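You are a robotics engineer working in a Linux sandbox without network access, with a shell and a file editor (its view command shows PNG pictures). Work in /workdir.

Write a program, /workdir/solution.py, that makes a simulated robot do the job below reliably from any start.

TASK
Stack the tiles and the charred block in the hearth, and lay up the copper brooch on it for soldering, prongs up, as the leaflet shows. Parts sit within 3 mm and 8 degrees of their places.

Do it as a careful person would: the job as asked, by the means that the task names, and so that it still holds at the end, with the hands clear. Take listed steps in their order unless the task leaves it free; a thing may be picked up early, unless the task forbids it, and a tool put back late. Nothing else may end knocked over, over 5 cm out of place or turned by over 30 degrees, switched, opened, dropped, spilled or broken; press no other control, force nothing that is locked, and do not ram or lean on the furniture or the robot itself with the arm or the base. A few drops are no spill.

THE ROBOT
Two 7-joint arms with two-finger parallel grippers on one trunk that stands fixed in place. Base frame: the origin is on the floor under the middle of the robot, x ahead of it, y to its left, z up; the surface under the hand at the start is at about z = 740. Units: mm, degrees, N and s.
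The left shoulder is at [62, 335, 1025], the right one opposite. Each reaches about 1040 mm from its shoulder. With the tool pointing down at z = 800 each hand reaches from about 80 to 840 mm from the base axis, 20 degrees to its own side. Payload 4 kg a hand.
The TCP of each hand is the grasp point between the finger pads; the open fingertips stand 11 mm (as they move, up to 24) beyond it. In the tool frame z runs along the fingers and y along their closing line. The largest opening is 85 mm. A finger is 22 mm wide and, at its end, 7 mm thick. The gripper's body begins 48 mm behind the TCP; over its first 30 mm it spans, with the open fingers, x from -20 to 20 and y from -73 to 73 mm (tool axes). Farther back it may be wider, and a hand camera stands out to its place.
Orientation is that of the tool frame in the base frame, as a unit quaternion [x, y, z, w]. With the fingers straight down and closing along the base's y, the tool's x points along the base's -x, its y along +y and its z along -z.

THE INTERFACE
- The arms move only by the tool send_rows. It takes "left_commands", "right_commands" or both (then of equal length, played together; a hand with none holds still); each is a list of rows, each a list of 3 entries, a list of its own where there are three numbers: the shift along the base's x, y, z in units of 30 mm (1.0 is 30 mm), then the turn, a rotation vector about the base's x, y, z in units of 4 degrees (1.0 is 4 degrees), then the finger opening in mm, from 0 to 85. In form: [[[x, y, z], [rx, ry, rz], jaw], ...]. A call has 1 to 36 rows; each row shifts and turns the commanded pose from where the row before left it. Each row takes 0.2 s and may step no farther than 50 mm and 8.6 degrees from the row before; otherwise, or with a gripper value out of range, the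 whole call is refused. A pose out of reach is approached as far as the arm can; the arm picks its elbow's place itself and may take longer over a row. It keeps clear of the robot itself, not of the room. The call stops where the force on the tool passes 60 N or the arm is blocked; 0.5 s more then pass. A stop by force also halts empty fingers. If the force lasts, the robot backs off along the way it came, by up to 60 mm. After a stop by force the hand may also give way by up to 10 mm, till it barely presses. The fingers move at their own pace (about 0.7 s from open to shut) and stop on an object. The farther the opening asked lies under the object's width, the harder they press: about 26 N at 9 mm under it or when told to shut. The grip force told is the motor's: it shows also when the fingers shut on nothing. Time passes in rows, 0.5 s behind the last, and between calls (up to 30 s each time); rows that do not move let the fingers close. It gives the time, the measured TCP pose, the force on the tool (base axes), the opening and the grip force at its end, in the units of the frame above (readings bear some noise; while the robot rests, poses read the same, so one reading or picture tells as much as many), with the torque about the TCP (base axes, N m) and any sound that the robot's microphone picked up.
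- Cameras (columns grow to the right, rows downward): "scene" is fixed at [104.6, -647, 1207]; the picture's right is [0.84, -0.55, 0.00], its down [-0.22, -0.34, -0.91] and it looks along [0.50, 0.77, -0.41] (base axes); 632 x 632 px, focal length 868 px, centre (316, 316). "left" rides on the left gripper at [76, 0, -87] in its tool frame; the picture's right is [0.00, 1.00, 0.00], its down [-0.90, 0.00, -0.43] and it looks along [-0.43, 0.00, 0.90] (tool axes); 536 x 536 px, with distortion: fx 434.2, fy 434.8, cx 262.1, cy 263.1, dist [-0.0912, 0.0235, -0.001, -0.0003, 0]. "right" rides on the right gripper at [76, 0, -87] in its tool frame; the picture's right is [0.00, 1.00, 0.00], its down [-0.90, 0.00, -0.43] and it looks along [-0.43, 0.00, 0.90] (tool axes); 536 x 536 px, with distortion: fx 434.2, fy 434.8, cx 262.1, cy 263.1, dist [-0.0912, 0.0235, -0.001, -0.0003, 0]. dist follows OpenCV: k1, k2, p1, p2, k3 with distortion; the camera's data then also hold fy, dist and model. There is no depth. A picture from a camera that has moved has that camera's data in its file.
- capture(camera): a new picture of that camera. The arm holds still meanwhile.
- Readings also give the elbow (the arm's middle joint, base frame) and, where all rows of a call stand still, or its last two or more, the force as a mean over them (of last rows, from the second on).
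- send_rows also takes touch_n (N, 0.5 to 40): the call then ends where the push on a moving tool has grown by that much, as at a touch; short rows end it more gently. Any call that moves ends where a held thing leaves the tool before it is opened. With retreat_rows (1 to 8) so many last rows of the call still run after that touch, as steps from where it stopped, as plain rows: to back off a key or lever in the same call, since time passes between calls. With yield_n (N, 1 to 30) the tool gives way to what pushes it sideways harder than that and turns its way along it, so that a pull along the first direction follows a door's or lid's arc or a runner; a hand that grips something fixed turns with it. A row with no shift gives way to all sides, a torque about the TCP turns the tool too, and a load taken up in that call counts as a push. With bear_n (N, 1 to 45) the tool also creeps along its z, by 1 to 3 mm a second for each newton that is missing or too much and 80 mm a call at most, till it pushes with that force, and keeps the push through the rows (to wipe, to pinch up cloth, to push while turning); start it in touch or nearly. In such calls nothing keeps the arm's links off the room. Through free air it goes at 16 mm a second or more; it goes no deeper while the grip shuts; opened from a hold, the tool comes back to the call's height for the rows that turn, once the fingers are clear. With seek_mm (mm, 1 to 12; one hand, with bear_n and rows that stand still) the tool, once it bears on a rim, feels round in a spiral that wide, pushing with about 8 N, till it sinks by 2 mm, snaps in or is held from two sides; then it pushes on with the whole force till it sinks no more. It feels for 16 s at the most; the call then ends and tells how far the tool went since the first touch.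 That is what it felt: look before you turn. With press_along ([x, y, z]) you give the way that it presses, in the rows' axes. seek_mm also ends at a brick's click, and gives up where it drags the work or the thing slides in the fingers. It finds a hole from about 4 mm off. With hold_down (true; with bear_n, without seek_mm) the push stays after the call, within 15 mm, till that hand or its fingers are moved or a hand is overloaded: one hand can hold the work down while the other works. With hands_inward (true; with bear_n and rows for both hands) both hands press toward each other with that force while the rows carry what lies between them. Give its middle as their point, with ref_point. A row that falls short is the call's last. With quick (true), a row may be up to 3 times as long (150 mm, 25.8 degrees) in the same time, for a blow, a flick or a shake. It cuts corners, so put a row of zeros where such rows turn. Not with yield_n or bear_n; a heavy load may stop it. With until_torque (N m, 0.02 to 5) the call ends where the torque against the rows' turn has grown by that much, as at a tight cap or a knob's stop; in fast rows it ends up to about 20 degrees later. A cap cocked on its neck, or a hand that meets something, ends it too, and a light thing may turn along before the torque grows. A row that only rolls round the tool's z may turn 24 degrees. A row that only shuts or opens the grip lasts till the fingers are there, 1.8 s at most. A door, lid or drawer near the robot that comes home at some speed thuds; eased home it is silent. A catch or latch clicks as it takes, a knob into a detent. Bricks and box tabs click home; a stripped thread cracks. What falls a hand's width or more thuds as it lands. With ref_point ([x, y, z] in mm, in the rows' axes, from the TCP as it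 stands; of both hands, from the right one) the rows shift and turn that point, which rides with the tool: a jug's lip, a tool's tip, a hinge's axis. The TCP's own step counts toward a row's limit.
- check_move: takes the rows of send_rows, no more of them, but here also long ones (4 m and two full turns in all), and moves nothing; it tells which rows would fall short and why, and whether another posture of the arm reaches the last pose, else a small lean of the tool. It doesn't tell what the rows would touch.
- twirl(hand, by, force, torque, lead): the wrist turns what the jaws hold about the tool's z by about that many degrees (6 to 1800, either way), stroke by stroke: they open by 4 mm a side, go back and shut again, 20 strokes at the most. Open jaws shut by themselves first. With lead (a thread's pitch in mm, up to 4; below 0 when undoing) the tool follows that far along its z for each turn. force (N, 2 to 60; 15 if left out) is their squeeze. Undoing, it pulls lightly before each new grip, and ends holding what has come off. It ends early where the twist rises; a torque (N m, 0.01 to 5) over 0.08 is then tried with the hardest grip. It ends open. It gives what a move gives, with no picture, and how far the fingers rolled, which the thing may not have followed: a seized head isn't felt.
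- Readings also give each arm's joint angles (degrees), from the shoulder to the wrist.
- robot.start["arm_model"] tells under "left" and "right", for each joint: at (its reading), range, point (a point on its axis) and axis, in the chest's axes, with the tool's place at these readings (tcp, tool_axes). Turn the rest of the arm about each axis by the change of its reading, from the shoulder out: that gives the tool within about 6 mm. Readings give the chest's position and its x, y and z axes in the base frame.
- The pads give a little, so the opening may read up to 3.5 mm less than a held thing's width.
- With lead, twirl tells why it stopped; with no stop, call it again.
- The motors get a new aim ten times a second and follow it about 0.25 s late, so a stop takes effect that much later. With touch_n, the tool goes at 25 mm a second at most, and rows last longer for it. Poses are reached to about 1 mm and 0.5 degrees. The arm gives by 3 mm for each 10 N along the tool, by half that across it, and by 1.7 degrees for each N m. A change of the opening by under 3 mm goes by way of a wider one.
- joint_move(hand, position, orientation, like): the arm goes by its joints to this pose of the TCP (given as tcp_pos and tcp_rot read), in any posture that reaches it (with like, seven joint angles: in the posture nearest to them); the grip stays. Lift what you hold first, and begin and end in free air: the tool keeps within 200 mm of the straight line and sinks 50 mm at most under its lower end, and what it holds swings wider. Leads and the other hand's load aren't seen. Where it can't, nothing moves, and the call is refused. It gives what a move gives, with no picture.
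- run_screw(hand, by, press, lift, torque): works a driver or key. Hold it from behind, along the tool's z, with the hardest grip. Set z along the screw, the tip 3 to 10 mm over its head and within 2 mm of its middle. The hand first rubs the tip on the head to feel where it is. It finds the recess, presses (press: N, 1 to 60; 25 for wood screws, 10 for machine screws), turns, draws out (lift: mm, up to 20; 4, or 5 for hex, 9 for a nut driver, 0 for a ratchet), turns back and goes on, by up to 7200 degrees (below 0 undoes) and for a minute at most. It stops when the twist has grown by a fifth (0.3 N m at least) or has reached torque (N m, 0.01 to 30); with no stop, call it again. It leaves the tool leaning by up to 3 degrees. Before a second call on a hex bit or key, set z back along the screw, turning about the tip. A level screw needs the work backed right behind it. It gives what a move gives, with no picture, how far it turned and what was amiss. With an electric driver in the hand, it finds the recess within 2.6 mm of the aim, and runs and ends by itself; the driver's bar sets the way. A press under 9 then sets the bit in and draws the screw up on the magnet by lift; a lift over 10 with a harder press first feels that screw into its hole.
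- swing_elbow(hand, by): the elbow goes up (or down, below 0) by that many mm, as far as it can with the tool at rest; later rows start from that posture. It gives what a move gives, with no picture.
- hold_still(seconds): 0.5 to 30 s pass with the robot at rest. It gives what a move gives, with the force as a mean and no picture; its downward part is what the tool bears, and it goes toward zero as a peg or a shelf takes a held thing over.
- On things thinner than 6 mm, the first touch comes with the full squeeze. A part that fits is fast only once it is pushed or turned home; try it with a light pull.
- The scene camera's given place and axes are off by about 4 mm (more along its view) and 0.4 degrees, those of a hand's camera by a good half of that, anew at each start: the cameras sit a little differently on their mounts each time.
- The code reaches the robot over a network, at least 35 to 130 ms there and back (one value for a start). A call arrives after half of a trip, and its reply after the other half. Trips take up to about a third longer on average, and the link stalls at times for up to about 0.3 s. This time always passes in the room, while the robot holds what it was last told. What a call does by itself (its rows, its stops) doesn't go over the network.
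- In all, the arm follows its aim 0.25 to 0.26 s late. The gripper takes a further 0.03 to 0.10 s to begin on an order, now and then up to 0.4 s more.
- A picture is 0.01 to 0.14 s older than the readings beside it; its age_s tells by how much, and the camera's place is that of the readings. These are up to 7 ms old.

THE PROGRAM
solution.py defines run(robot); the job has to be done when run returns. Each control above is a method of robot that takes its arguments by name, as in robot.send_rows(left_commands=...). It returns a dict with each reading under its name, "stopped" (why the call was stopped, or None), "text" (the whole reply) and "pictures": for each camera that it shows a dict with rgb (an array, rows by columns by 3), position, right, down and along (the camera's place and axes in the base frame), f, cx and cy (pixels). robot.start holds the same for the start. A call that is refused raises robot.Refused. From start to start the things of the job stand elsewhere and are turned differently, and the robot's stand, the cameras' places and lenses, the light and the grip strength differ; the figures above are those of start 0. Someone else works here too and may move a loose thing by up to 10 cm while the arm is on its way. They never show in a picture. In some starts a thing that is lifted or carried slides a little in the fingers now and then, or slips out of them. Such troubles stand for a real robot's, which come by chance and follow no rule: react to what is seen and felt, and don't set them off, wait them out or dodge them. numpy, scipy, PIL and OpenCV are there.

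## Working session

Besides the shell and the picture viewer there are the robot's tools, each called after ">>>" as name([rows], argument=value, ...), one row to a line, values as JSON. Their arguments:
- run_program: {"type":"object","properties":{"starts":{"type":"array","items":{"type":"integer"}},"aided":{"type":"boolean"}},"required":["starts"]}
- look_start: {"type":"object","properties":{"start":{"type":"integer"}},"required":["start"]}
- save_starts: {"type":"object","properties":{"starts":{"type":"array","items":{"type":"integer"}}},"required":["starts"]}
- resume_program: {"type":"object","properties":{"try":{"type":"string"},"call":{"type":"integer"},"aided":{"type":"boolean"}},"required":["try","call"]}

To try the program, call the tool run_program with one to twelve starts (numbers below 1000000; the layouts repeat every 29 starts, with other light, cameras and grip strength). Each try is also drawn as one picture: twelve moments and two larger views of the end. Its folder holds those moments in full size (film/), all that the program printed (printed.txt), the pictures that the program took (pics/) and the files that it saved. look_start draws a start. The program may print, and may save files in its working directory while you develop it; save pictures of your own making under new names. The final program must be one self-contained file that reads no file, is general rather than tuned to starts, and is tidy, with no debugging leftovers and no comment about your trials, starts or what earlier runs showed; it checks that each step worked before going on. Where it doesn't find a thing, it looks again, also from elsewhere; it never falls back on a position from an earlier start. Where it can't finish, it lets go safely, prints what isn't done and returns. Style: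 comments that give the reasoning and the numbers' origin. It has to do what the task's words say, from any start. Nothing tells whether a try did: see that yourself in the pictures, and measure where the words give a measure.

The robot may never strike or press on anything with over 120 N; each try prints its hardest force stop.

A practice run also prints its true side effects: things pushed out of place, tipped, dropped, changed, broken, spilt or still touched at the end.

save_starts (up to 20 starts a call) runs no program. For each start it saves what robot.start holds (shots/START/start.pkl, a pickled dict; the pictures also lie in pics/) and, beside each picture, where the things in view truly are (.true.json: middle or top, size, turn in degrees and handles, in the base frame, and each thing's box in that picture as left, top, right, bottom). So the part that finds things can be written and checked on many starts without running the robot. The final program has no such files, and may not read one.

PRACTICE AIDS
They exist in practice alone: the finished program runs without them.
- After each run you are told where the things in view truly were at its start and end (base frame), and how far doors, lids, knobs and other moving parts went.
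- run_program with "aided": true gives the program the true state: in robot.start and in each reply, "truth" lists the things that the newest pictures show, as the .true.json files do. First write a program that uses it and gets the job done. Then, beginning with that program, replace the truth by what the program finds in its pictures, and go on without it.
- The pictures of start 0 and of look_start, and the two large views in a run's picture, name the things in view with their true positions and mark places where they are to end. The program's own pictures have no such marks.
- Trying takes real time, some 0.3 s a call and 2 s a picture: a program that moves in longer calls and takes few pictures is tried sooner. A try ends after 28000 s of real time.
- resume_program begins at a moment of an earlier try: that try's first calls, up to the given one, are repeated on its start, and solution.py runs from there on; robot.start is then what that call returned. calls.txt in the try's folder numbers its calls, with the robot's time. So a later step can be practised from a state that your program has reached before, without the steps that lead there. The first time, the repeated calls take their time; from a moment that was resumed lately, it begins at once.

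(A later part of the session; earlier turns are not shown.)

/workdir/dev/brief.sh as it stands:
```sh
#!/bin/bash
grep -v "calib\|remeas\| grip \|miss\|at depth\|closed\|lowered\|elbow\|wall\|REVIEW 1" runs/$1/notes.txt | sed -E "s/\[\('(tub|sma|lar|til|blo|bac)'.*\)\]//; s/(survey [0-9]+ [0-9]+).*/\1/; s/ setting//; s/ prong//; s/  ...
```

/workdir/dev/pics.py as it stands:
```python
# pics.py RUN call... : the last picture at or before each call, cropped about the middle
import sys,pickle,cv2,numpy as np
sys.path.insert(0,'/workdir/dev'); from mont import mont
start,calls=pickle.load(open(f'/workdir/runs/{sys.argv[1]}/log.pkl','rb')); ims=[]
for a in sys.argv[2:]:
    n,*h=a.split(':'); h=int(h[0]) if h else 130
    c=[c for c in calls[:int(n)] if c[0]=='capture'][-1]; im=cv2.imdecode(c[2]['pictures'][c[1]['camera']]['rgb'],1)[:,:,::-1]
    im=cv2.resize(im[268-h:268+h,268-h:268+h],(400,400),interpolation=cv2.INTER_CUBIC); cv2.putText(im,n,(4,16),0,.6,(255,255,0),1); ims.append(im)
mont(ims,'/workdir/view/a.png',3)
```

>>> run_program(starts=[119,126,127,128,129,130,131,132,133,134])

```text
start 119: the program ran to its end; ended at 836 s after 535 calls; force stops 0; side effects: none; picture: runs/027_start119/film.png
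truly, at the start (base frame, mm): clay hearth tile middle [459.0, 204.0, 747.0], turned -57.0 degrees; clay hearth tile middle [401.0, 373.0, 747.0], turned 143.0 degrees; pinned charred block middle [595.0, 363.0, 755.0], turned 76.0 degrees; brooch back plate middle [705.0, -15.0, 745.0], turned 45.0 degrees; round tube setting middle [587.0, -19.0, 747.0], turned -60.0 degrees; small prong setting middle [783.0, -118.0, 749.0], turned -138.0 degrees; round tube setting middle [690.0, -110.0, 747.0], turned 147.0 degrees; small prong setting middle [427.0, -105.0, 749.0], turned 86.0 degrees; round tube setting middle [402.0, -37.0, 747.0], turned -167.0 degrees; small prong setting middle [485.0, 20.0, 749.0], turned 2.0 degrees; round tube setting middle [549.0, -166.0, 747.0], turned 56.0 degrees; small prong setting middle [639.0, -99.0, 749.0], turned -87.0 degrees; large prong setting middle [370.0, 19.0, 753.0], turned 77.0 degrees; link plate middle [520.0, -295.0, 744.0], turned -96.0 degrees; link plate middle [605.0, -286.0, 744.0], turned -85.0 degrees; long pendant plate middle [562.0, -384.0, 745.0], turned -86.0 degrees
truly, at the end (base frame, mm): clay hearth tile middle [610.0, 153.0, 751.0], turned 90.0 degrees; clay hearth tile middle [610.0, 88.0, 751.0], turned -90.0 degrees; pinned charred block middle [611.0, 119.0, 774.0], turned 90.0 degrees; brooch back plate middle [610.0, 118.0, 788.0], turned 90.0 degrees; round tube setting middle [581.0, 107.0, 792.0], turned -83.0 degrees; small prong setting middle [598.0, 90.0, 793.0], turned -23.0 degrees; round tube setting middle [622.0, 90.0, 792.0], turned 33.0 degrees; small prong setting middle [622.0, 146.0, 793.0], turned -113.0 degrees; round tube setting middle [599.0, 147.0, 792.0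], turned -146.0 degrees; small prong setting middle [582.0, 130.0, 793.0], turned -23.0 degrees; round tube setting middle [639.0, 129.0, 792.0], turned -177.0 degrees; small prong setting middle [639.0, 106.0, 793.0], turned -20.0 degrees; large prong setting middle [610.0, 118.0, 798.0], turned 90.0 degrees; brooch leaflet middle [879.0, 135.0, 873.0], turned -88.0 degrees; link plate middle [605.0, -286.0, 744.0], turned -85.0 degrees; link plate middle [520.0, -295.0, 744.0], turned -96.0 degrees
Looking again, since the tile is no longer where it was.
Looking again, since the back plate did not go into its seat.
calls 535 pictures 186 cpu 113

start 126: the program ran to its end; ended at 591 s after 386 calls; force stops 0; side effects: none; picture: runs/027_start126/film.png
truly, at the start (base frame, mm): clay hearth tile middle [444.0, -21.0, 747.0], turned 156.0 degrees; clay hearth tile middle [409.0, 122.0, 747.0], turned 31.0 degrees; pinned charred block middle [604.0, 163.0, 755.0], turned -26.0 degrees; brooch back plate middle [682.0, -196.0, 745.0], turned -18.0 degrees; round tube setting middle [742.0, -121.0, 747.0], turned -104.0 degrees; small prong setting middle [711.0, 98.0, 749.0], turned -172.0 degrees; round tube setting middle [729.0, 37.0, 747.0], turned 9.0 degrees; small prong setting middle [534.0, -236.0, 749.0], turned 152.0 degrees; round tube setting middle [543.0, -364.0, 747.0], turned 4.0 degrees; small prong setting middle [584.0, -184.0, 749.0], turned -64.0 degrees; round tube setting middle [602.0, -241.0, 747.0], turned 129.0 degrees; small prong setting middle [748.0, -337.0, 749.0], turned 34.0 degrees; large prong setting middle [725.0, -47.0, 753.0], turned 28.0 degrees; link plate middle [520.0, -445.0, 744.0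], turned -96.0 degrees; link plate middle [605.0, -436.0, 744.0], turned -85.0 degrees; long pendant plate middle [562.0, -534.0, 745.0], turned -86.0 degrees
truly, at the end (base frame, mm): clay hearth tile middle [609.0, 3.0, 751.0], turned 90.0 degrees; clay hearth tile middle [611.0, -63.0, 751.0], turned 90.0 degrees; pinned charred block middle [609.0, -29.0, 774.0], turned -90.0 degrees; brooch back plate middle [609.0, -30.0, 788.0], turned -90.0 degrees; round tube setting middle [621.0, -58.0, 792.0], turned 144.0 degrees; small prong setting middle [580.0, -19.0, 793.0], turned -114.0 degrees; round tube setting middle [637.0, -18.0, 792.0], turned -57.0 degrees; small prong setting middle [620.0, -1.0, 793.0], turned 157.0 degrees; round tube setting middle [597.0, -2.0, 792.0], turned -109.0 degrees; small prong setting middle [597.0, -58.0, 793.0], turned -22.0 degrees; round tube setting middle [581.0, -42.0, 792.0], turned 107.0 degrees; small prong setting middle [638.0, -41.0, 793.0], turned -22.0 degrees; large prong setting middle [609.0, -30.0, 798.0], turned 90.0 degrees; brooch leaflet middle [891.0, -15.0, 873.0], turned -89.0 degrees; link plate middle [605.0, -436.0, 744.0], turned -85.0 degrees; link plate middle [520.0, -445.0, 744.0], turned -96.0 degrees
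calls 386 pictures 137 cpu 65

start 127: the program ran to its end; ended at 874 s after 526 calls; force stops 0; side effects: none; picture: runs/027_start127/film.png
truly, at the start (base frame, mm): clay hearth tile middle [406.0, -23.0, 747.0], turned 106.0 degrees; clay hearth tile middle [587.0, 166.0, 747.0], turned 14.0 degrees; pinned charred block middle [712.0, 245.0, 755.0], turned -82.0 degrees; brooch back plate middle [625.0, -220.0, 745.0], turned -175.0 degrees; round tube setting middle [422.0, -293.0, 747.0], turned 38.0 degrees; small prong setting middle [527.0, -194.0, 749.0], turned -135.0 degrees; round tube setting middle [710.0, -106.0, 747.0], turned 135.0 degrees; small prong setting middle [440.0, -233.0, 749.0], turned 146.0 degrees; round tube setting middle [686.0, -345.0, 747.0], turned -162.0 degrees; small prong setting middle [542.0, -337.0, 749.0], turned -80.0 degrees; round tube setting middle [498.0, -242.0, 747.0], turned -66.0 degrees; small prong setting middle [821.0, -277.0, 749.0], turned 109.0 degrees; large prong setting middle [727.0, 16.0, 753.0], turned 81.0 degrees; link plate middle [520.0, -444.0, 744.0], turned -96.0 degrees; link plate middle [605.0, -435.0, 744.0], turned -85.0 degrees; long pendant plate middle [562.0, -534.0, 745.0], turned -86.0 degrees
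truly, at the end (base frame, mm): clay hearth tile middle [609.0, -62.0, 751.0], turned 90.0 degrees; clay hearth tile middle [610.0, 3.0, 751.0], turned -90.0 degrees; pinned charred block middle [609.0, -31.0, 774.0], turned -90.0 degrees; brooch back plate middle [609.0, -32.0, 788.0], turned -88.0 degrees; round tube setting middle [622.0, -60.0, 792.0], turned -3.0 degrees; small prong setting middle [598.0, -61.0, 793.0], turned -20.0 degrees; round tube setting middle [581.0, -44.0, 792.0], turned 85.0 degrees; small prong setting middle [620.0, -3.0, 793.0], turned 159.0 degrees; round tube setting middle [596.0, -4.0, 792.0], turned 87.0 degrees; small prong setting middle [638.0, -42.0, 793.0], turned -111.0 degrees; round tube setting middle [637.0, -19.0, 792.0], turned -103.0 degrees; small prong setting middle [580.0, -21.0, 793.0], turned 160.0 degrees; large prong setting middle [609.0, -32.0, 798.0], turned 92.0 degrees; brooch leaflet middle [882.0, 31.0, 873.0], turned -92.0 degrees; link plate middle [605.0, -435.0, 744.0], turned -85.0 degrees; link plate middle [520.0, -444.0, 744.0], turned -96.0 degrees
Looking again, since the tile is no longer where it was.
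Looking again, since the block has moved in the fingers.
Looking again, since the back plate has moved in the fingers.
calls 526 pictures 186 cpu 105

start 128: the program ran to its end; ended at 578 s after 352 calls; force stops 0; side effects: none; picture: runs/027_start128/film.png
truly, at the start (base frame, mm): clay hearth tile middle [408.0, 66.0, 747.0], turned 144.0 degrees; clay hearth tile middle [443.0, 274.0, 747.0], turned -34.0 degrees; pinned charred block middle [664.0, 287.0, 755.0], turned 110.0 degrees; brooch back plate middle [726.0, -91.0, 745.0], turned -77.0 degrees; round tube setting middle [478.0, -266.0, 747.0], turned -116.0 degrees; small prong setting middle [712.0, 77.0, 749.0], turned 106.0 degrees; round tube setting middle [634.0, -320.0, 747.0], turned -57.0 degrees; small prong setting middle [518.0, -76.0, 749.0], turned -108.0 degrees; round tube setting middle [721.0, -198.0, 747.0], turned 121.0 degrees; small prong setting middle [486.0, -144.0, 749.0], turned -68.0 degrees; round tube setting middle [444.0, -186.0, 747.0], turned 110.0 degrees; small prong setting middle [597.0, -125.0, 749.0], turned -131.0 degrees; large prong setting middle [539.0, -143.0, 753.0], turned -171.0 degrees; link plate middle [520.0, -395.0, 744.0], turned -96.0 degrees; link plate middle [605.0, -386.0, 744.0], turned -85.0 degrees; long pendant plate middle [562.0, -484.0, 745.0], turned -86.0 degrees
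truly, at the end (base frame, mm): clay hearth tile middle [611.0, 53.0, 751.0], turned 90.0 degrees; clay hearth tile middle [609.0, -14.0, 751.0], turned 90.0 degrees; pinned charred block middle [610.0, 20.0, 774.0], turned 90.0 degrees; brooch back plate middle [610.0, 20.0, 788.0], turned -89.0 degrees; round tube setting middle [623.0, -9.0, 792.0], turned 131.0 degrees; small prong setting middle [581.0, 31.0, 793.0], turned 159.0 degrees; round tube setting middle [598.0, 48.0, 792.0], turned -124.0 degrees; small prong setting middle [639.0, 8.0, 793.0], turned -111.0 degrees; round tube setting middle [638.0, 32.0, 792.0], turned 83.0 degrees; small prong setting middle [599.0, -10.0, 793.0], turned 68.0 degrees; round tube setting middle [582.0, 8.0, 792.0], turned 72.0 degrees; small prong setting middle [622.0, 48.0, 793.0], turned -23.0 degrees; large prong setting middle [610.0, 19.0, 798.0], turned -179.0 degrees; brooch leaflet middle [887.0, 20.0, 873.0], turned -90.0 degrees; link plate middle [520.0, -395.0, 744.0], turned -96.0 degrees; long pendant plate middle [562.0, -484.0, 745.0], turned -86.0 degrees
calls 352 pictures 121 cpu 58

start 129: the program ran to its end; ended at 921 s after 538 calls; force stops 0; side effects: none; picture: runs/027_start129/film.png
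truly, at the start (base frame, mm): clay hearth tile middle [590.0, 395.0, 747.0], turned 160.0 degrees; clay hearth tile middle [773.0, 337.0, 747.0], turned -21.0 degrees; pinned charred block middle [761.0, 499.0, 755.0], turned -36.0 degrees; brooch back plate middle [500.0, 169.0, 745.0], turned -180.0 degrees; round tube setting middle [770.0, 104.0, 747.0], turned -63.0 degrees; small prong setting middle [799.0, 248.0, 749.0], turned 162.0 degrees; round tube setting middle [413.0, 23.0, 747.0], turned 129.0 degrees; small prong setting middle [697.0, 321.0, 749.0], turned -34.0 degrees; round tube setting middle [593.0, 38.0, 747.0], turned -95.0 degrees; small prong setting middle [691.0, -26.0, 749.0], turned -68.0 degrees; round tube setting middle [733.0, 46.0, 747.0], turned 176.0 degrees; small prong setting middle [671.0, -106.0, 749.0], turned 66.0 degrees; large prong setting middle [623.0, -136.0, 753.0], turned 3.0 degrees; link plate middle [570.0, -244.0, 744.0], turned -96.0 degrees; link plate middle [655.0, -235.0, 744.0], turned -85.0 degrees; long pendant plate middle [612.0, -334.0, 745.0], turned -86.0 degrees
truly, at the end (base frame, mm): clay hearth tile middle [661.0, 138.0, 751.0], turned -90.0 degrees; clay hearth tile middle [661.0, 204.0, 751.0], turned -90.0 degrees; pinned charred block middle [660.0, 169.0, 774.0], turned -90.0 degrees; brooch back plate middle [660.0, 168.0, 788.0], turned 89.0 degrees; round tube setting middle [671.0, 140.0, 792.0], turned -177.0 degrees; small prong setting middle [688.0, 156.0, 793.0], turned 65.0 degrees; round tube setting middle [689.0, 179.0, 792.0], turned -140.0 degrees; small prong setting middle [631.0, 181.0, 793.0], turned -24.0 degrees; round tube setting middle [631.0, 157.0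, 792.0], turned -28.0 degrees; small prong setting middle [673.0, 196.0, 793.0], turned 66.0 degrees; round tube setting middle [649.0, 197.0, 792.0], turned 166.0 degrees; small prong setting middle [648.0, 140.0, 793.0], turned 66.0 degrees; large prong setting middle [660.0, 168.0, 798.0], turned 89.0 degrees; brooch leaflet middle [937.0, 170.0, 873.0], turned -90.0 degrees; long pendant plate middle [612.0, -334.0, 745.0], turned -86.0 degrees; link plate middle [570.0, -244.0, 744.0], turned -96.0 degrees
Looking again, since the block has moved in the fingers.
Looking again, since the back plate has moved in the fingers.
Looking again, since the left hand was stopped in row 8 (left hand): the held thing left the tool.
calls 538 pictures 184 cpu 171

start 130: the program ran to its end; ended at 743 s after 492 calls; force stops 0; side effects: none; picture: runs/027_start130/film.png
truly, at the start (base frame, mm): clay hearth tile middle [554.0, 175.0, 747.0], turned -78.0 degrees; clay hearth tile middle [614.0, 313.0, 747.0], turned 25.0 degrees; pinned charred block middle [755.0, 241.0, 755.0], turned -78.0 degrees; brooch back plate middle [739.0, -180.0, 745.0], turned 30.0 degrees; round tube setting middle [578.0, -153.0, 747.0], turned 167.0 degrees; small prong setting middle [651.0, 210.0, 749.0], turned 129.0 degrees; round tube setting middle [569.0, 40.0, 747.0], turned -90.0 degrees; small prong setting middle [480.0, 22.0, 749.0], turned -103.0 degrees; round tube setting middle [571.0, -96.0, 747.0], turned 54.0 degrees; small prong setting middle [528.0, -298.0, 749.0], turned 161.0 degrees; round tube setting middle [786.0, 2.0, 747.0], turned 47.0 degrees; small prong setting middle [696.0, -103.0, 749.0], turned -39.0 degrees; large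 prong setting middle [615.0, -133.0, 753.0], turned 104.0 degrees; link plate middle [570.0, -395.0, 744.0], turned -96.0 degrees; link plate middle [655.0, -386.0, 744.0], turned -85.0 degrees; long pendant plate middle [612.0, -484.0, 745.0], turned -86.0 degrees
truly, at the end (base frame, mm): clay hearth tile middle [660.0, 54.0, 751.0], turned -90.0 degrees; clay hearth tile middle [661.0, -13.0, 751.0], turned -90.0 degrees; pinned charred block middle [660.0, 20.0, 774.0], turned -90.0 degrees; brooch back plate middle [660.0, 19.0, 788.0], turned 88.0 degrees; round tube setting middle [689.0, 30.0, 792.0], turned -67.0 degrees; small prong setting middle [688.0, 6.0, 793.0], turned 156.0 degrees; round tube setting middle [631.0, 8.0, 792.0], turned -129.0 degrees; small prong setting middle [632.0, 32.0, 793.0], turned 156.0 degrees; round tube setting middle [649.0, 48.0, 792.0], turned -30.0 degrees; small prong setting middle [673.0, 47.0, 793.0], turned 66.0 degrees; round tube setting middle [671.0, -10.0, 792.0], turned 22.0 degrees; small prong setting middle [647.0, -10.0, 793.0], turned -24.0 degrees; large prong setting middle [660.0, 19.0, 798.0], turned 88.0 degrees; brooch leaflet middle [934.0, 87.0, 873.0], turned -88.0 degrees; link plate middle [655.0, -386.0, 744.0], turned -85.0 degrees
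Looking again, since the tile is no longer where it was.
calls 492 pictures 168 cpu 86

start 131: the program ran to its end; ended at 602 s after 386 calls; force stops 0; side effects: none; picture: runs/027_start131/film.png
truly, at the start (base frame, mm): clay hearth tile middle [464.0, 270.0, 747.0], turned -167.0 degrees; clay hearth tile middle [697.0, 410.0, 747.0], turned -145.0 degrees; pinned charred block middle [754.0, 244.0, 755.0], turned -86.0 degrees; brooch back plate middle [518.0, -196.0, 745.0], turned -19.0 degrees; round tube setting middle [533.0, -51.0, 747.0], turned -109.0 degrees; small prong setting middle [738.0, -70.0, 749.0], turned 0.0 degrees; round tube setting middle [514.0, 113.0, 747.0], turned 28.0 degrees; small prong setting middle [706.0, -91.0, 749.0], turned 163.0 degrees; round tube setting middle [724.0, -133.0, 747.0], turned -4.0 degrees; small prong setting middle [694.0, -177.0, 749.0], turned 84.0 degrees; round tube setting middle [671.0, -135.0, 747.0], turned -115.0 degrees; small prong setting middle [766.0, -156.0, 749.0], turned -41.0 degrees; large prong setting middle [597.0, -223.0, 753.0], turned -90.0 degrees; link plate middle [570.0, -345.0, 744.0], turned -96.0 degrees; link plate middle [655.0, -336.0, 744.0], turned -85.0 degrees; long pendant plate middle [612.0, -434.0, 745.0], turned -86.0 degrees
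truly, at the end (base frame, mm): clay hearth tile middle [659.0, 103.0, 751.0], turned -90.0 degrees; clay hearth tile middle [661.0, 37.0, 751.0], turned -90.0 degrees; pinned charred block middle [659.0, 71.0, 774.0], turned -90.0 degrees; brooch back plate middle [660.0, 71.0, 788.0], turned 90.0 degrees; round tube setting middle [671.0, 43.0, 792.0], turned 154.0 degrees; small prong setting middle [631.0, 83.0, 793.0], turned 67.0 degrees; round tube setting middle [647.0, 100.0, 792.0], turned 4.0 degrees; small prong setting middle [648.0, 42.0, 793.0], turned 158.0 degrees; round tube setting middle [631.0, 60.0, 792.0], turned -57.0 degrees; small prong setting middle [688.0, 59.0, 793.0], turned 67.0 degrees; round tube setting middle [688.0, 83.0, 792.0], turned -122.0 degrees; small prong setting middle [671.0, 100.0, 793.0], turned -23.0 degrees; large prong setting middle [660.0, 72.0, 798.0], turned -90.0 degrees; brooch leaflet middle [930.0, 19.0, 873.0], turned -95.0 degrees; link plate middle [570.0, -345.0, 744.0], turned -96.0 degrees
calls 386 pictures 138 cpu 70

start 132: the program ran to its end; ended at 773 s after 434 calls; force stops 0; side effects: none; picture: runs/027_start132/film.png
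truly, at the start (base frame, mm): clay hearth tile middle [565.0, 332.0, 747.0], turned -24.0 degrees; clay hearth tile middle [371.0, 70.0, 747.0], turned 81.0 degrees; pinned charred block middle [710.0, 264.0, 755.0], turned 94.0 degrees; brooch back plate middle [695.0, -156.0, 745.0], turned 49.0 degrees; round tube setting middle [609.0, -71.0, 747.0], turned -10.0 degrees; small prong setting middle [513.0, 100.0, 749.0], turned 178.0 degrees; round tube setting middle [566.0, -162.0, 747.0], turned 24.0 degrees; small prong setting middle [792.0, -213.0, 749.0], turned 114.0 degrees; round tube setting middle [721.0, -24.0, 747.0], turned 25.0 degrees; small prong setting middle [513.0, -155.0, 749.0], turned -67.0 degrees; round tube setting middle [586.0, -213.0, 747.0], turned -108.0 degrees; small prong setting middle [532.0, -60.0, 749.0], turned 179.0 degrees; large prong setting middle [755.0, 84.0, 753.0], turned 117.0 degrees; link plate middle [520.0, -345.0, 744.0], turned -96.0 degrees; link plate middle [605.0, -336.0, 744.0], turned -85.0 degrees; long pendant plate middle [562.0, -434.0, 745.0], turned -86.0 degrees
truly, at the end (base frame, mm): clay hearth tile middle [610.0, 103.0, 751.0], turned 90.0 degrees; clay hearth tile middle [610.0, 36.0, 751.0], turned 90.0 degrees; pinned charred block middle [610.0, 71.0, 774.0], turned 90.0 degrees; brooch back plate middle [611.0, 72.0, 788.0], turned 91.0 degrees; round tube setting middle [582.0, 59.0, 792.0], turned -46.0 degrees; small prong setting middle [640.0, 60.0, 793.0], turned -112.0 degrees; round tube setting middle [623.0, 43.0, 792.0], turned -27.0 degrees; small prong setting middle [582.0, 83.0, 793.0], turned 159.0 degrees; round tube setting middle [598.0, 100.0, 792.0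], turned 1.0 degrees; small prong setting middle [622.0, 101.0, 793.0], turned -23.0 degrees; round tube setting middle [639.0, 84.0, 792.0], turned -84.0 degrees; small prong setting middle [600.0, 42.0, 793.0], turned -112.0 degrees; large prong setting middle [610.0, 71.0, 798.0], turned 91.0 degrees; brooch leaflet middle [890.0, 53.0, 873.0], turned -90.0 degrees; link plate middle [520.0, -345.0, 744.0], turned -96.0 degrees; long pendant plate middle [562.0, -434.0, 745.0], turned -86.0 degrees
Looking again, since no tube setting was found within reach.
calls 434 pictures 149 cpu 154

start 133: the program ran to its end; ended at 744 s after 514 calls; force stops 0; side effects: none; picture: runs/027_start133/film.png
truly, at the start (base frame, mm): clay hearth tile middle [657.0, 216.0, 747.0], turned -87.0 degrees; clay hearth tile middle [451.0, 245.0, 747.0], turned -117.0 degrees; pinned charred block middle [717.0, 364.0, 755.0], turned -149.0 degrees; brooch back plate middle [717.0, -160.0, 745.0], turned -65.0 degrees; round tube setting middle [573.0, 151.0, 747.0], turned -59.0 degrees; small prong setting middle [602.0, -214.0, 749.0], turned -95.0 degrees; round tube setting middle [794.0, -160.0, 747.0], turned 1.0 degrees; small prong setting middle [522.0, -79.0, 749.0], turned 68.0 degrees; round tube setting middle [387.0, -143.0, 747.0], turned 148.0 degrees; small prong setting middle [845.0, -296.0, 749.0], turned -44.0 degrees; round tube setting middle [545.0, 34.0, 747.0], turned 3.0 degrees; small prong setting middle [519.0, -136.0, 749.0], turned -1.0 degrees; large prong setting middle [700.0, -292.0, 753.0], turned -52.0 degrees; link plate middle [570.0, -395.0, 744.0], turned -96.0 degrees; link plate middle [655.0, -386.0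, 744.0], turned -85.0 degrees; long pendant plate middle [612.0, -484.0, 745.0], turned -86.0 degrees
truly, at the end (base frame, mm): clay hearth tile middle [660.0, 53.0, 751.0], turned -90.0 degrees; clay hearth tile middle [661.0, -13.0, 751.0], turned -90.0 degrees; pinned charred block middle [660.0, 20.0, 774.0], turned -91.0 degrees; brooch back plate middle [659.0, 21.0, 788.0], turned -92.0 degrees; round tube setting middle [648.0, 50.0, 792.0], turned -174.0 degrees; small prong setting middle [646.0, -8.0, 793.0], turned -24.0 degrees; round tube setting middle [670.0, -9.0, 792.0], turned -39.0 degrees; small prong setting middle [631.0, 33.0, 793.0], turned 66.0 degrees; round tube setting middle [688.0, 32.0, 792.0], turned -85.0 degrees; small prong setting middle [672.0, 49.0, 793.0], turned -26.0 degrees; round tube setting middle [631.0, 10.0, 792.0], turned -37.0 degrees; small prong setting middle [687.0, 8.0, 793.0], turned 66.0 degrees; large prong setting middle [659.0, 21.0, 798.0], turned -92.0 degrees; brooch leaflet middle [942.0, 0.0, 873.0], turned -89.0 degrees; link plate middle [655.0, -386.0, 744.0], turned -85.0 degrees
calls 514 pictures 188 cpu 83

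start 134: the program ran to its end; ended at 701 s after 418 calls; force stops 0; side effects: none; picture: runs/027_start134/film.png
truly, at the start (base frame, mm): clay hearth tile middle [599.0, 560.0, 747.0], turned -5.0 degrees; clay hearth tile middle [443.0, 268.0, 747.0], turned 35.0 degrees; pinned charred block middle [661.0, 378.0, 755.0], turned 49.0 degrees; brooch back plate middle [875.0, -66.0, 745.0], turned 174.0 degrees; round tube setting middle [665.0, -22.0, 747.0], turned 70.0 degrees; small prong setting middle [501.0, 44.0, 749.0], turned -66.0 degrees; round tube setting middle [547.0, -10.0, 747.0], turned -119.0 degrees; small prong setting middle [738.0, -201.0, 749.0], turned -30.0 degrees; round tube setting middle [439.0, -201.0, 747.0], turned -54.0 degrees; small prong setting middle [737.0, 88.0, 749.0], turned 39.0 degrees; round tube setting middle [384.0, -86.0, 747.0], turned 7.0 degrees; small prong setting middle [589.0, -80.0, 749.0], turned -63.0 degrees; large prong setting middle [628.0, -70.0, 753.0], turned -132.0 degrees; link plate middle [520.0, -245.0, 744.0], turned -96.0 degrees; link plate middle [605.0, -236.0, 744.0], turned -85.0 degrees; brooch leaflet middle [874.0, 223.0, 873.0], turned -93.0 degrees
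truly, at the end (base frame, mm): clay hearth tile middle [611.0, 137.0, 751.0], turned 90.0 degrees; clay hearth tile middle [611.0, 202.0, 751.0], turned 90.0 degrees; pinned charred block middle [611.0, 170.0, 774.0], turned 90.0 degrees; brooch back plate middle [611.0, 170.0, 788.0], turned -90.0 degrees; round tube setting middle [623.0, 142.0, 792.0], turned -43.0 degrees; small prong setting middle [640.0, 158.0, 793.0], turned -22.0 degrees; round tube setting middle [582.0, 158.0, 792.0], turned 174.0 degrees; small prong setting middle [600.0, 141.0, 793.0], turned 157.0 degrees; round tube setting middle [640.0, 182.0, 792.0], turned 74.0 degrees; small prong setting middle [582.0, 182.0, 793.0], turned 67.0 degrees; round tube setting middle [599.0, 199.0, 792.0], turned -136.0 degrees; small prong setting middle [623.0, 199.0, 793.0], turned 67.0 degrees; large prong setting middle [611.0, 170.0, 798.0], turned 90.0 degrees; brooch leaflet middle [874.0, 223.0, 873.0], turned -93.0 degrees; link plate middle [605.0, -236.0, 744.0], turned -85.0 degrees; link plate middle [520.0, -245.0, 744.0], turned -96.0 degrees
calls 418 pictures 134 cpu 88
```

```bash
cd /workdir; grep -n "calibrated" runs/027_start119/notes.txt | tail -1; awk '/SEAT block/{f=1} /SEAT tube/{exit} f' runs/027_start119/notes.txt | grep -v elbow | sed -E 's/  +/ /g' | cut -c1-150 | awk 'NR<=48 || /TROUBLE|SEAT|PICK|lowered/ || NR>128'
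```

```text
51: 52 calibrated [  1.1    0.76  -0.64   0.28   0.2   -0.07   3.42  -0.04  -1.76  -0.    -0.06  -0.35 610.   119.83 740.08  90.06] rms 1.15
139 SEAT block left
141 grip block [610.9 116.01 789.34 90.28] s=0.95 [-0.02 -0.05 -0.03 -0.21 0.04 0. ] 57.9
141 remeasure heart [609.87 119.27 740.18 90.06] s=0.96 [ 0.21 0.07 -0.32 -0.02 -0.07 -0.28]
141 miss [-3.29 -1.07 30.15 -0.37 0.08 0.22]
143 grip block [609.92 121.95 769.53 90.28] s=0.94 [-0.02 -0.03 0.03 -0.2 -0.04 -0.01] 57.9
143 remeasure heart [609.8 119.43 740. 89.99] s=1.03 [ 0.16 0.07 -0.18 0.03 0.03 -0.07]
143 miss [ 2.48 -0.14 10.54 -0.54 0.03 0.29]
145 grip block [610.12 119.22 770.97 90.27] s=0.93 [-0.16 -0.04 0.01 -0.12 0.01 0. ] 57.9
145 remeasure heart [609.46 119.95 739.94 90.11] s=0.97 [ 0.53 0.34 -0.06 0.02 -0.03 0.12]
145 miss [-0.77 -0.66 12.03 -0.25 -0.09 0.17]
147 grip block [609.45 118.77 770.49 90.26] s=0.90 [-0.24 -0.03 0.03 -0.11 0.01 -0. ] 57.9
147 remeasure heart [609.85 119.42 740.16 90.03] s=1.00 [-0.54 -0.39 0.22 0.07 -0.04 -0.07]
147 miss [-0.65 0.43 11.33 -0.42 -0.04 0.23]
148 lowered [ 0.47 -0.48 9.03 0.15 0.06 -0.19] [-0.1, 0.1, -0.6]
150 grip block [609.35 118.99 771.2 89.96] s=0.93 [ 0.06 -0.01 -0.02 -0.03 -0.06 -0.01] 57.9
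150 remeasure heart [609.97 119.47 740.19 90.03] s=0.98 [ 0.05 -0.12 0.02 -0.01 -0.06 -0. ]
150 miss [-0.45 0.65 12.01 -0.03 0.33 -0.07]
151 lowered [ 0.74 -0.28 9.11 0.06 0.12 -0.04] [0.1, 0.2, 1.0]
153 grip block [609.81 120.75 771.35 89.96] s=0.89 [ 0.37 -0. -0.04 -0.03 -0.07 -0. ] 57.9
153 remeasure heart [609.92 119.09 739.82 89.97] s=0.92 [-0.38 0.06 -0.37 -0.08 -0.05 -0.06]
153 miss [ 1.65 1.09 12.53 -0.01 0.32 -0.01]
155 grip block [610.44 118.9 769.09 89.95] s=0.93 [-0.19 0.01 0.02 0.04 -0.01 0.01] 57.9
155 remeasure heart [609.81 118.96 739.77 90.16] s=0.95 [-0.13 0.1 -0.05 0.05 0.09 0.19]
155 miss [-0.12 0.37 10.33 -0.19 -0.25 -0.21]
156 lowered [-0.83 -0.69 8.93 -0.11 0.01 -0.12] [0.0, -0.2, -0.3]
158 grip block [610.57 119.48 771.82 89.95] s=0.95 [ 0.14 0.01 -0.01 0.02 0.1 -0. ] 57.9
158 remeasure heart [609.56 119.46 739.68 90.15] s=0.97 [ 0.51 0.25 -0.09 0.05 0.04 -0.02]
158 miss [-0.63 -1.75 13.14 0.22 -0.22 -0.19]
160 grip block [609.01 118.48 768.48 89.93] s=0.93 [-0.03 -0.01 0. -0.04 -0.01 -0. ] 57.9
160 remeasure heart [609.85 119.54 739.81 90.04] s=0.97 [ 0.08 -0.29 0.13 0.02 0.09 -0.1 ]
160 miss [-1.75 0.11 9.66 0.16 -0.29 -0.11]
162 grip block [609.68 120.45 770.31 90.45] s=0.88 [ 0.07 -0.01 -0.01 -0.03 -0. -0. ] 57.9
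162 remeasure heart [609.73 119.65 739.81 90.14] s=1.03 [ 0.11 0.12 -0. -0. 0.06 0.1 ]
162 miss [ 0.08 -0.69 11.51 -0.19 0.31 0.31]
163 lowered [ 0.4 0.45 8.69 -0.2 -0.38 -0.31] [-0.2, -0.3, -1.1]
165 grip block [608.73 120.81 771.09 89.93] s=0.90 [ 0.02 -0. -0. -0.01 -0.01 -0.01] 57.9
165 remeasure heart [609.85 119.72 739.99 90.13] s=0.96 [ 0.07 -0.12 0.19 -0.04 0.08 -0.01]
165 miss [ 1.95 1.28 12.1 -0.24 -0.31 -0.2 ]
167 grip block [609.86 119.19 767.89 90.27] s=0.88 [ 0.16 -0.01 0.01 -0.06 -0. 0. ] 57.9
167 remeasure heart [609.99 119.3 739.89 90.09] s=1.00 [-0.42 -0.14 -0.1 0. 0. -0.04]
167 miss [ 0.75 0.29 9. 0.07 -0.07 0.18]
168 lowered [-0.08 -0.36 0.89 -0.04 -0.12 0.11] [0.2, 0.3, -0.2]
172 remeasure block [610.09 118.94 759.36 90.18] s=0.87 [-0.44 -0.08 0.47 -0.08 -0.3 0.09]
172 REVIEW 1
176 identify back [704.42 -15.82 739.85 44.99] s=0.98 1 [('bac', 0.98)] 
176 holes [0.87, -0.04]
176 PICK back plate left [704.42 -15.82] 0 lean 10 0
179 remeasure back [704.05 -15.33 739.58 44.96] s=0.99 [ 0.08 0.6 -0.26 0.01 -0.01 -0.03]
182 SEAT back plate left
193 lowered [ 0.95 -0.2 5.88 0.15 0.34 -0.07] [0.6, -0.8, -0.6]
196 lowered [-0.08 -0.14 5.77 -0.13 -0.3 0.03] [-0.8, -0.3, -1.0]
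201 lowered [ 1.42 -0.26 5.09 0. 0.05 0.28] [0.1, 0.6, 0.8]
208 lowered [-0.86 -0.01 6.9 -0.02 0.1 0.16] [1.0, -0.7, 0.1]
213 lowered [ 0.41 -0.89 6.56 -0.08 0.06 -0.12] [-0.2, -0.2, -0.6]
216 lowered [-0.29 -1.3 6.56 0.05 0.39 0.32] [0.8, -0.5, -0.2]
223 lowered [ 0.3 0.18 6.64 0.01 -0.05 -0.34] [-1.5, 0.3, -1.3]
228 lowered [-0.02 0.25 6.46 0.21 0.35 0.2 ] [-0.5, 0.6, 1.4]
231 lowered [-0.84 -0.94 6.61 0.08 0.23 -0.03] [-1.2, -0.3, 0.2]
236 lowered [ 0.6 -0.07 6.73 -0.02 0.02 -0.03] [0.4, 0.1, -0.4]
237 TROUBLE the back plate did not go into its seat
237 SET DOWN [452. 112. 740.07]
239 grip back [452.54 111.67 777.9 90.12] s=0.91 [ 0.03 0. -0.05 0. -0.03 -0.03] 21.3
241 lowered [1.29 0.66 0.12 0.03 0.1 0.02] [-0.2, 1.0, 0.0]
244 identify back [451.66 113.36 739.91 90.16] s=1.01 1 [('bac', 1.01)] 
244 holes [0.97, 0.07]
248 stray back [453. 114. 740.08 180. ] s=0.03 [76. 78.]
266 wall 684.0
266 survey 10 10 [('back ', 450, 114), ('?', 783, -118), ('?', 369, 18), ('?', 485, 20), ('?', 691, -111), ('?', 588, -19), ('?', 639, -100), ('?', 54
268 identify back [451.16 114.15 739.55 0.05] s=1.01 1 [('bac', 1.01)] 
268 holes [1.17, 0.03]
268 PICK back plate right [451.16 114.15] 180 lean 0 0
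272 remeasure back [451.52 113.87 739.71 -89.9 ] s=0.99 [ 0.28 0.36 0.15 -0.01 0.02 0.04]
273 at depth [ 1.18 0.11 -0.08 -0.01 0.27 -0.13] False
274 closed 21.2 33.7 [0.3, -0.7, 0.4]
275 remeasure back [451.54 114.38 739.61 -89.75] s=1.00 [-0.52 -0.13 -0.1 -0.16 0.1 0.06]
275 SEAT back plate right
277 grip back [612.14 114.93 814.91 -90.14] s=0.94 [ 0.03 -0.01 -0.03 -0.06 -0.03 -0.01] 21.2
277 remeasure block [610.73 117.92 760.05 90.08] s=0.72 [ 2.72 0.08 -0.58 0.01 -0.04 -0.05]
277 miss [ 2.2 1.43 31.89 -0.08 -0.19 -0.22]
279 grip back [609.9 116.53 794.41 -90.14] s=0.96 [-0.03 0. 0.05 0.03 0.01 -0.01] 21.2
279 remeasure block [611.05 118.09 759.94 90.03] s=0.83 [ 0.17 -0.31 -0.12 0.01 0.14 -0.05]
279 miss [ 1.15 -1.13 11.49 -0.01 -0. -0.17]
281 grip back [610.09 117.81 792.92 -89.65] s=0.96 [ 0.01 0. -0.01 -0. -0. 0. ] 21.2
281 remeasure block [610.81 118.78 759.98 90.01] s=0.88 [ 0.69 0.23 0.04 0. 0.18 -0.02]
281 miss [ 0.68 -0.71 9.95 -0.03 0.16 0.34]
283 grip back [611.38 118.57 795.65 -90.1 ] s=0.96 [ 0. 0. -0. 0. 0.01 -0. ] 21.2
283 remeasure block [611.45 118.78 760.83 89.86] s=0.79 [ 0.01 -0.64 0.85 0.02 0.04 -0.16]
283 miss [-0.07 -0.07 11.82 0.13 0.34 0.04]
284 lowered [-0.69 0.53 1.11 0.24 0.04 0.03] [-0.5, 1.2, 0.5]
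288 remeasure back [610.67 118.46 783.28 -90.16] s=1.00 [ 0.14 -0.78 -0.55 -0.13 -0.28 -0.02]
288 REVIEW 1
292 identify tube [587.13 -18.94 740.06 0. ] s=0.97 1 [('tub', 0.97), ('sma', 0.57), ('lar', 0.34)] 
292 PICK tube setting right [587.13 -18.94] 315 lean 0 0
295 remeasure tube [587.51 -19.21 740.07 -45. ] s=0.90 [ 0.46 0.08 0. 0. -0. -0. ]
296 at depth [-0.94 1.74 1.53 -0.05 -0.08 0.08] False
297 closed 12.8 34.5 [0.7, 0.6, -0.2]
298 remeasure tube [588.97 -17.95 740.09 -45.1 ] s=0.76 [ 0.14 0.12 0.02 -0.03 -0.03 -0. ]
```

```bash
cd /workdir && for r in runs/027_*; do echo "$r: $(awk '/SEAT/{if(n)printf "%s%d ",k,c; k=substr($3,1,2); c=0; n++} /lowered/{c++} END{printf "%s%d",k,c}' $r/notes.txt)"; done; dev/brief.sh 027_start132 130 | awk '/SEAT back/{f=1} f' | head -40
```

```text
runs/027_start119: ti1 ti1 bl5 ba11 ba1 tu1 tu1 tu1 tu1 sm2 sm4 sm1 sm1 la1
runs/027_start126: ti1 ti1 bl2 ba1 tu1 tu1 tu1 tu1 sm1 sm2 sm1 sm2 la2
runs/027_start127: ti1 ti2 bl1 bl4 ba1 ba3 tu1 tu2 tu1 tu1 sm1 sm1 sm1 sm2 la1
runs/027_start128: ti1 ti1 bl2 ba1 tu1 tu1 tu1 tu1 sm1 sm1 sm1 sm1 la1
runs/027_start129: ti1 ti1 bl1 bl1 ba1 ba1 tu1 tu1 tu1 tu0 tu1 sm2 sm2 sm1 sm2 la3
runs/027_start130: ti1 ti1 bl2 ba2 tu2 tu2 tu1 tu2 sm3 sm2 sm2 sm4 la1
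runs/027_start131: ti1 ti1 bl5 ba1 tu1 tu1 tu1 tu1 sm3 sm1 sm1 sm1 la1
runs/027_start132: ti1 ti1 bl2 ba1 tu1 tu3 tu2 tu1 sm1 sm2 sm1 sm1 la1
runs/027_start133: ti1 ti6 bl5 ba1 tu2 tu6 tu1 tu2 sm3 sm1 sm4 sm6 la1
runs/027_start134: ti1 ti1 bl2 ba1 tu1 tu2 tu1 tu2 sm1 sm1 sm1 sm1 la1
134 SEAT back plate right
149 identify small [512.79 99.91 740.27 -1.81] s=0.72 1 
151 identify small [512.96 99.75 740.04 -1.9 ] s=0.85 2 
153 identify tube [609.14 -70.88 740.29 -0. ] s=0.94 1 
153 identify small [531.55 -59.94 740.22 -0.93] s=0.79 1 
153 PICK tube right [609.14 -70.88] 330 lean 0 0
159 SEAT tube right
179 identify large [754.98 83.83 740.24 27.36] s=0.98 1 
181 identify tube [ 708.4 -19.93 746.49 -172.12] s=0.13 1 TILT 90 
183 identify tube [708.43 -17.69 746.46 -0.23] s=0.09 2 TILT 90 
187 identify tube [716.03 -34.67 736.98 -11.75] s=0.32 3 TILT 54 PROPPED
189 identify small [531.47 -59.9 740.26 -0.65] s=0.82 1 
192 identify small [531.51 -59.92 740.16 -0.83] s=0.79 2 
194 identify tube [ 566.5 -162.56 740.27 0.01] s=0.95 1 
194 identify small [ 513.08 -155.36 740.25 23.38] s=1.11 1 
194 PICK tube right [ 566.5 -162.56] 255 lean 0 0
200 SEAT tube right
227 identify tube [ 586.32 -213.12 740.26 0.01] s=1.00 1 
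227 PICK tube right [ 586.32 -213.12] 270 lean 0 0
233 SEAT tube right
250 identify small [ 792.23 -212.27 740.27 23.99] s=0.78 1 
255 identify small [ 792.2 -212.21 739.98 23.99] s=0.80 2 
255 TROUBLE no tube was found within reach
262 stray tube [646. 71. 746.68 180. ] s=0.07 [ 6. 12.]
279 survey 6 6
281 identify small [512.87 100.18 740.26 -2.35] s=0.95 1 
283 identify large [754.95 83.71 740.26 26.76] s=1.10 1 
285 identify tube [640.94 -78.95 740.29 -0. ] s=0.97 1 
285 PICK tube left [640.94 -78.95] 45 lean 0 0
291 SEAT tube left
304 PICK small left [512.87 100.18] 0 lean 0 0
311 SEAT small left
325 identify small [531.77 -59.94 740.28 -0.46] s=0.77 1 
328 identify small [532.17 -59.77 740.05 -0.57] s=0.83 2 
328 PICK small left [532.17 -59.77] 90 lean 0 0
334 SEAT small left
356 identify small [ 513.36 -155.35 740.27 22.3 ] s=0.74 1 
359 identify small [ 513.26 -155.28 740.07 21.84] s=0.75 2 
363 identify small [ 513.65 -154.87 740.03 21.34] s=0.67 3 
363 PICK small left [ 513.65 -154.87] 90 lean 0 0
```

```bash
cd /workdir && awk '/SEAT back/{f=1} /TROUBLE the back/{exit} f' runs/027_start119/notes.txt | grep "remeasure\|lowered" | sed -E 's/  +/ /g' | cut -c1-110; python dev/pics.py 027_start119 184:268 192:268 235:268 277:268 283:268 172:268
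```

```text
184 remeasure block [611. 117.82 759.34 90.19] s=0.63 [-1.57 -0.99 0.44 -0.01 0.09 0.11]
186 remeasure block [610.6 119.33 759.93 90.29] s=0.75 [ 1.51 0.39 0.59 -0.01 -0.12 0.1 ]
188 remeasure block [610.79 119.43 760.06 90.26] s=0.80 [ 0.1 -0.19 0.14 0. -0.04 -0.03]
190 remeasure block [610.43 117.51 760.23 90.36] s=0.79 [-1.92 0.37 0.16 -0.01 -0.34 0.1 ]
192 remeasure block [610.18 117.15 760.02 90.31] s=0.82 [-0.36 0.25 -0.21 -0.01 -0.25 -0.05]
193 lowered [ 0.95 -0.2 5.88 0.15 0.34 -0.07] [0.6, -0.8, -0.6]
195 remeasure block [610.62 117.1 760.09 90.23] s=0.85 [-0.05 -0.44 0.07 0.01 -0.03 -0.07]
196 lowered [-0.08 -0.14 5.77 -0.13 -0.3 0.03] [-0.8, -0.3, -1.0]
198 remeasure block [610.58 115.77 760.26 90.24] s=0.88 [-1.33 0.04 0.18 -0.01 -0.08 0.01]
200 remeasure block [610.51 115.77 760.28 90.27] s=0.88 [ 0. 0.07 0.02 -0.01 -0.02 0.03]
201 lowered [ 1.42 -0.26 5.09 0. 0.05 0.28] [0.1, 0.6, 0.8]
203 remeasure block [610.31 115.9 760.65 90.68] s=0.86 [ 0.14 0.21 0.37 -0. -0.18 0.41]
205 remeasure block [610.46 115.75 760.34 90.34] s=0.86 [-0.15 -0.16 -0.31 -0. 0.13 -0.34]
207 remeasure block [610.73 115.44 760.34 90.13] s=0.89 [-0.31 -0.26 0.01 -0. 0.05 -0.21]
208 lowered [-0.86 -0.01 6.9 -0.02 0.1 0.16] [1.0, -0.7, 0.1]
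210 remeasure block [610.77 115.33 760.3 90.08] s=0.88 [-0.11 -0.04 -0.04 0. -0.15 -0.05]
212 remeasure block [610.71 115.21 760.4 90.1 ] s=0.87 [-0.13 0.05 0.11 0.01 -0.06 0.02]
213 lowered [ 0.41 -0.89 6.56 -0.08 0.06 -0.12] [-0.2, -0.2, -0.6]
215 remeasure block [610.79 115.17 760.37 90.16] s=0.89 [-0.03 -0.08 -0.03 0. -0.03 0.07]
216 lowered [-0.29 -1.3 6.56 0.05 0.39 0.32] [0.8, -0.5, -0.2]
218 remeasure block [610.68 114.97 760.31 90.17] s=0.89 [-0.2 0.11 -0.05 0. 0.06 0. ]
220 remeasure block [610.87 115.06 760.2 90.19] s=0.86 [ 0.09 -0.18 -0.11 0.02 -0.05 0.03]
222 remeasure block [610.78 115.21 760.5 90.12] s=0.89 [ 0.16 0.08 0.29 0.01 -0.08 -0.08]
223 lowered [ 0.3 0.18 6.64 0.01 -0.05 -0.34] [-1.5, 0.3, -1.3]
225 remeasure block [610.96 115.08 760.61 90.09] s=0.90 [-0.14 -0.17 0.11 -0.01 0.02 -0.02]
227 remeasure block [610.54 115.08 760.47 90.12] s=0.87 [ 0. 0.42 -0.14 -0.02 0.02 0.03]
228 lowered [-0.02 0.25 6.46 0.21 0.35 0.2 ] [-0.5, 0.6, 1.4]
230 remeasure block [611.04 115.21 760.6 90.17] s=0.88 [ 0.12 -0.5 0.13 -0.02 0.05 0.06]
231 lowered [-0.84 -0.94 6.61 0.08 0.23 -0.03] [-1.2, -0.3, 0.2]
233 remeasure block [611.07 115.48 760.5 90.11] s=0.87 [ 0.27 -0.03 -0.11 0. 0.01 -0.06]
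235 remeasure block [610.81 115.19 760.6 90.13] s=0.89 [-0.28 0.26 0.1 -0.01 -0.04 0.02]
236 lowered [ 0.6 -0.07 6.73 -0.02 0.02 -0.03] [0.4, 0.1, -0.4]
```

View /workdir/view/a.png

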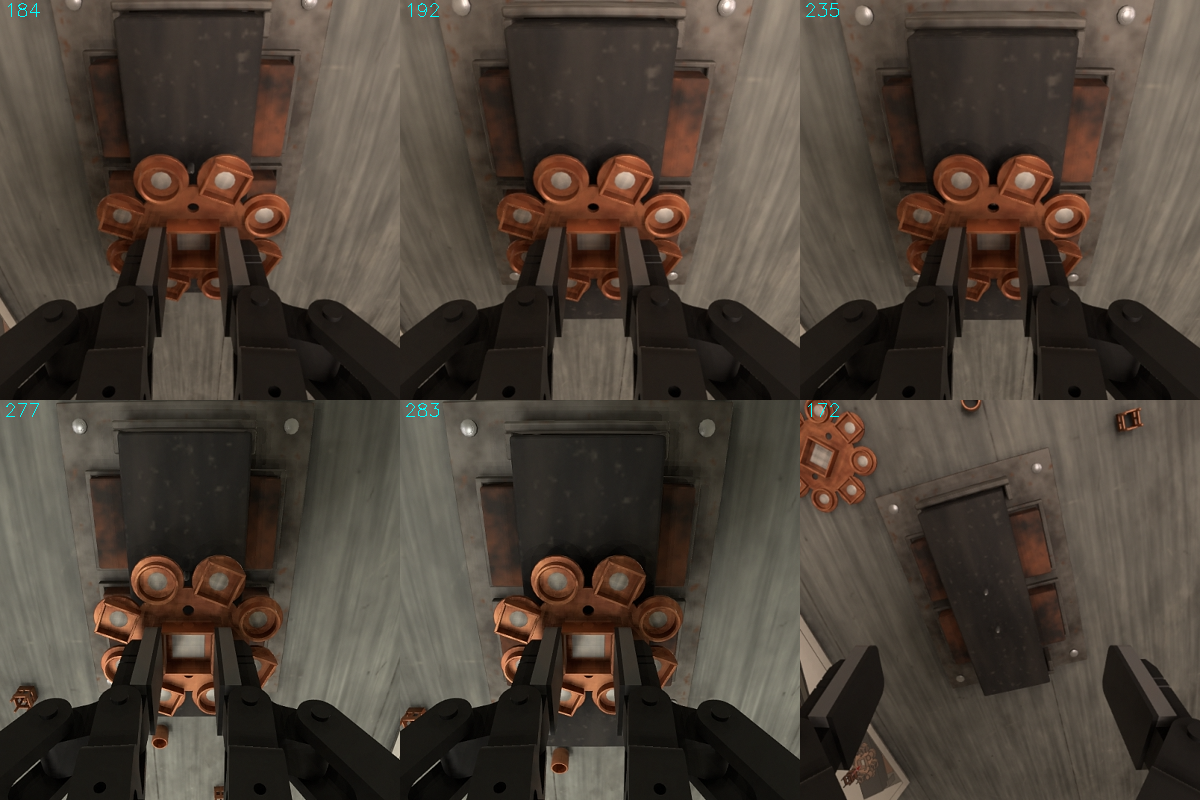

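```bash
cd /workdir && ls dev; cat dev/resume.py | head -50; cat dev/replay.py 2>/dev/null | head -50; ls -d runs/*/log.pkl | wc -l; ls -d runs/*/log.pkl | tail -32 | cut -d/ -f2 | tr '\n' ' '; df -h /workdir | tail -1
```

```text
all.pkl
base.py
brief.sh
build.sh
calls.py
col.py
cpics.py
drawsim.py
drop.py
dropA.py
dropB.py
edge.py
f1.py
f2.py
f3.py
firsts
firsts.py
fits.py
geo.py
hearth.pkl
hearths.pkl
keep.py
lay.py
lib.py
mc.py
mkworlds.py
mont.py
note.py
notes008.pkl
pics.py
plate.pkl
resume.py
seats.py
sim.py
solution_026.py
state.py
straylib.py
sub.py
suffix.py
surv.py
surveys.pkl
sv.py
tc
tcases.py
tclib.py
tr.sh
worlds.pkl
x_survey.py
# resume.py RUN CALL : state of the job at that call (a trouble), as dev/state.py
exec(open('/workdir/dev/lib.py').read())
import base64,zlib
run,N=sys.argv[1],int(sys.argv[2]); f=f'/workdir/runs/{run}/state{N}.py'
if not os.path.exists(f):
    src=open(f'/workdir/runs/{run}/solution.py').read().split('# ======================= development only')[0]
    g={'QUIET':True,'print':lambda *a,**k:None}; exec(src,g); r=Replay(run); r.calls=r.calls[:N]; g['LOG']=r; job=g['Job'](r)
    try: job.work()
    except End: pass
    things=lambda ts:[(t.shape.name if t.shape else None,t.T,t.measured,t.propped,t.seat) for t in ts]
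    pic=lambda p:dict(p,rgb=cv2.imencode('.png',p['rgb'])[1].tobytes())
    a,T,v,loose=(*job.overview,getattr(job,"explained",None))[:4]
    st=dict(stack=things(job.stack),loose=things(job.loose),ground=job.ground,table=job.table,busy=job.arms.index(job.busy) if job.busy else None,
      arms=[{k:getattr(b,k) for k in('mounts','mount','askew','bias','wall','jaw','opened')} for b in job.arms],
      overview=(job.arms.index(a),T,pic(v.picture),v.T,v.fingers.T,loose),
      start={k:({c:dict(p,rgb=None) for c,p in x.items()} if k=='pictures' else x) for k,x in (g['_ST']['start'] if '_ST' in g else r.start).items()})
    open(f,'w').write('''
# development only: the job's state at a moment of an earlier try
import base64 as _b, zlib as _z, pickle as _p
_ST=_p.loads(_z.decompress(_b.b64decode(%r)))
_init=Job.__init__
def _resumed(self,robot):
    now=robot.start; robot.start=_ST['start']; _init(self,robot); robot.start=now
    SH={s.name:s for s in (HEARTH,TILE,BLOCK,PLATE,TUBE,SMALL,LARGE)}
    def thing(n,T,m,p,seat):
        t=Thing(SH.get(n),T,m,p); t.seat=seat; return t
    self.stack,self.loose=([thing(*t) for t in _ST[k]] for k in('stack','loose')); self.ground,self.table=_ST['ground'],_ST['table']
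    for a,d in zip(self.arms,_ST['arms']): vars(a).update(d); a.reading=now
    self.busy=None if _ST['busy'] is None else self.arms[_ST['busy']]
    k,T,p,VT,tool,loose=_ST['overview']; p=dict(p,rgb=cv2.imdecode(np.frombuffer(p['rgb'],np.uint8),1))
    self.overview=self.arms[k],T,View(p,VT,Thing(Shape("fingers",finger_solids(85),30),tool)); self.explained=np.pad(loose,((len(GRID)-len(loose),0),(0,0)))
Job.__init__=_resumed
'''%base64.b64encode(zlib.compress(pickle.dumps(st))))
open('/workdir/dev/state.py','w').write(open(f).read())
61
019_start49 019_start50 019_start52 019_start53 019_start54 019_start55 019_start56 020_start15 021_start15 022_start40 023_start31 023_start36 023_start42 023_start47 024_start31 024_start36 024_start42 024_start47 025_start34 025_start42 025_start47 025_start57 027_start119 027_start126 027_start127 027_start128 027_start129 027_start130 027_start131 027_start132 027_start133 027_start134 /dev/vda        252G   11G   71G  14% /
```

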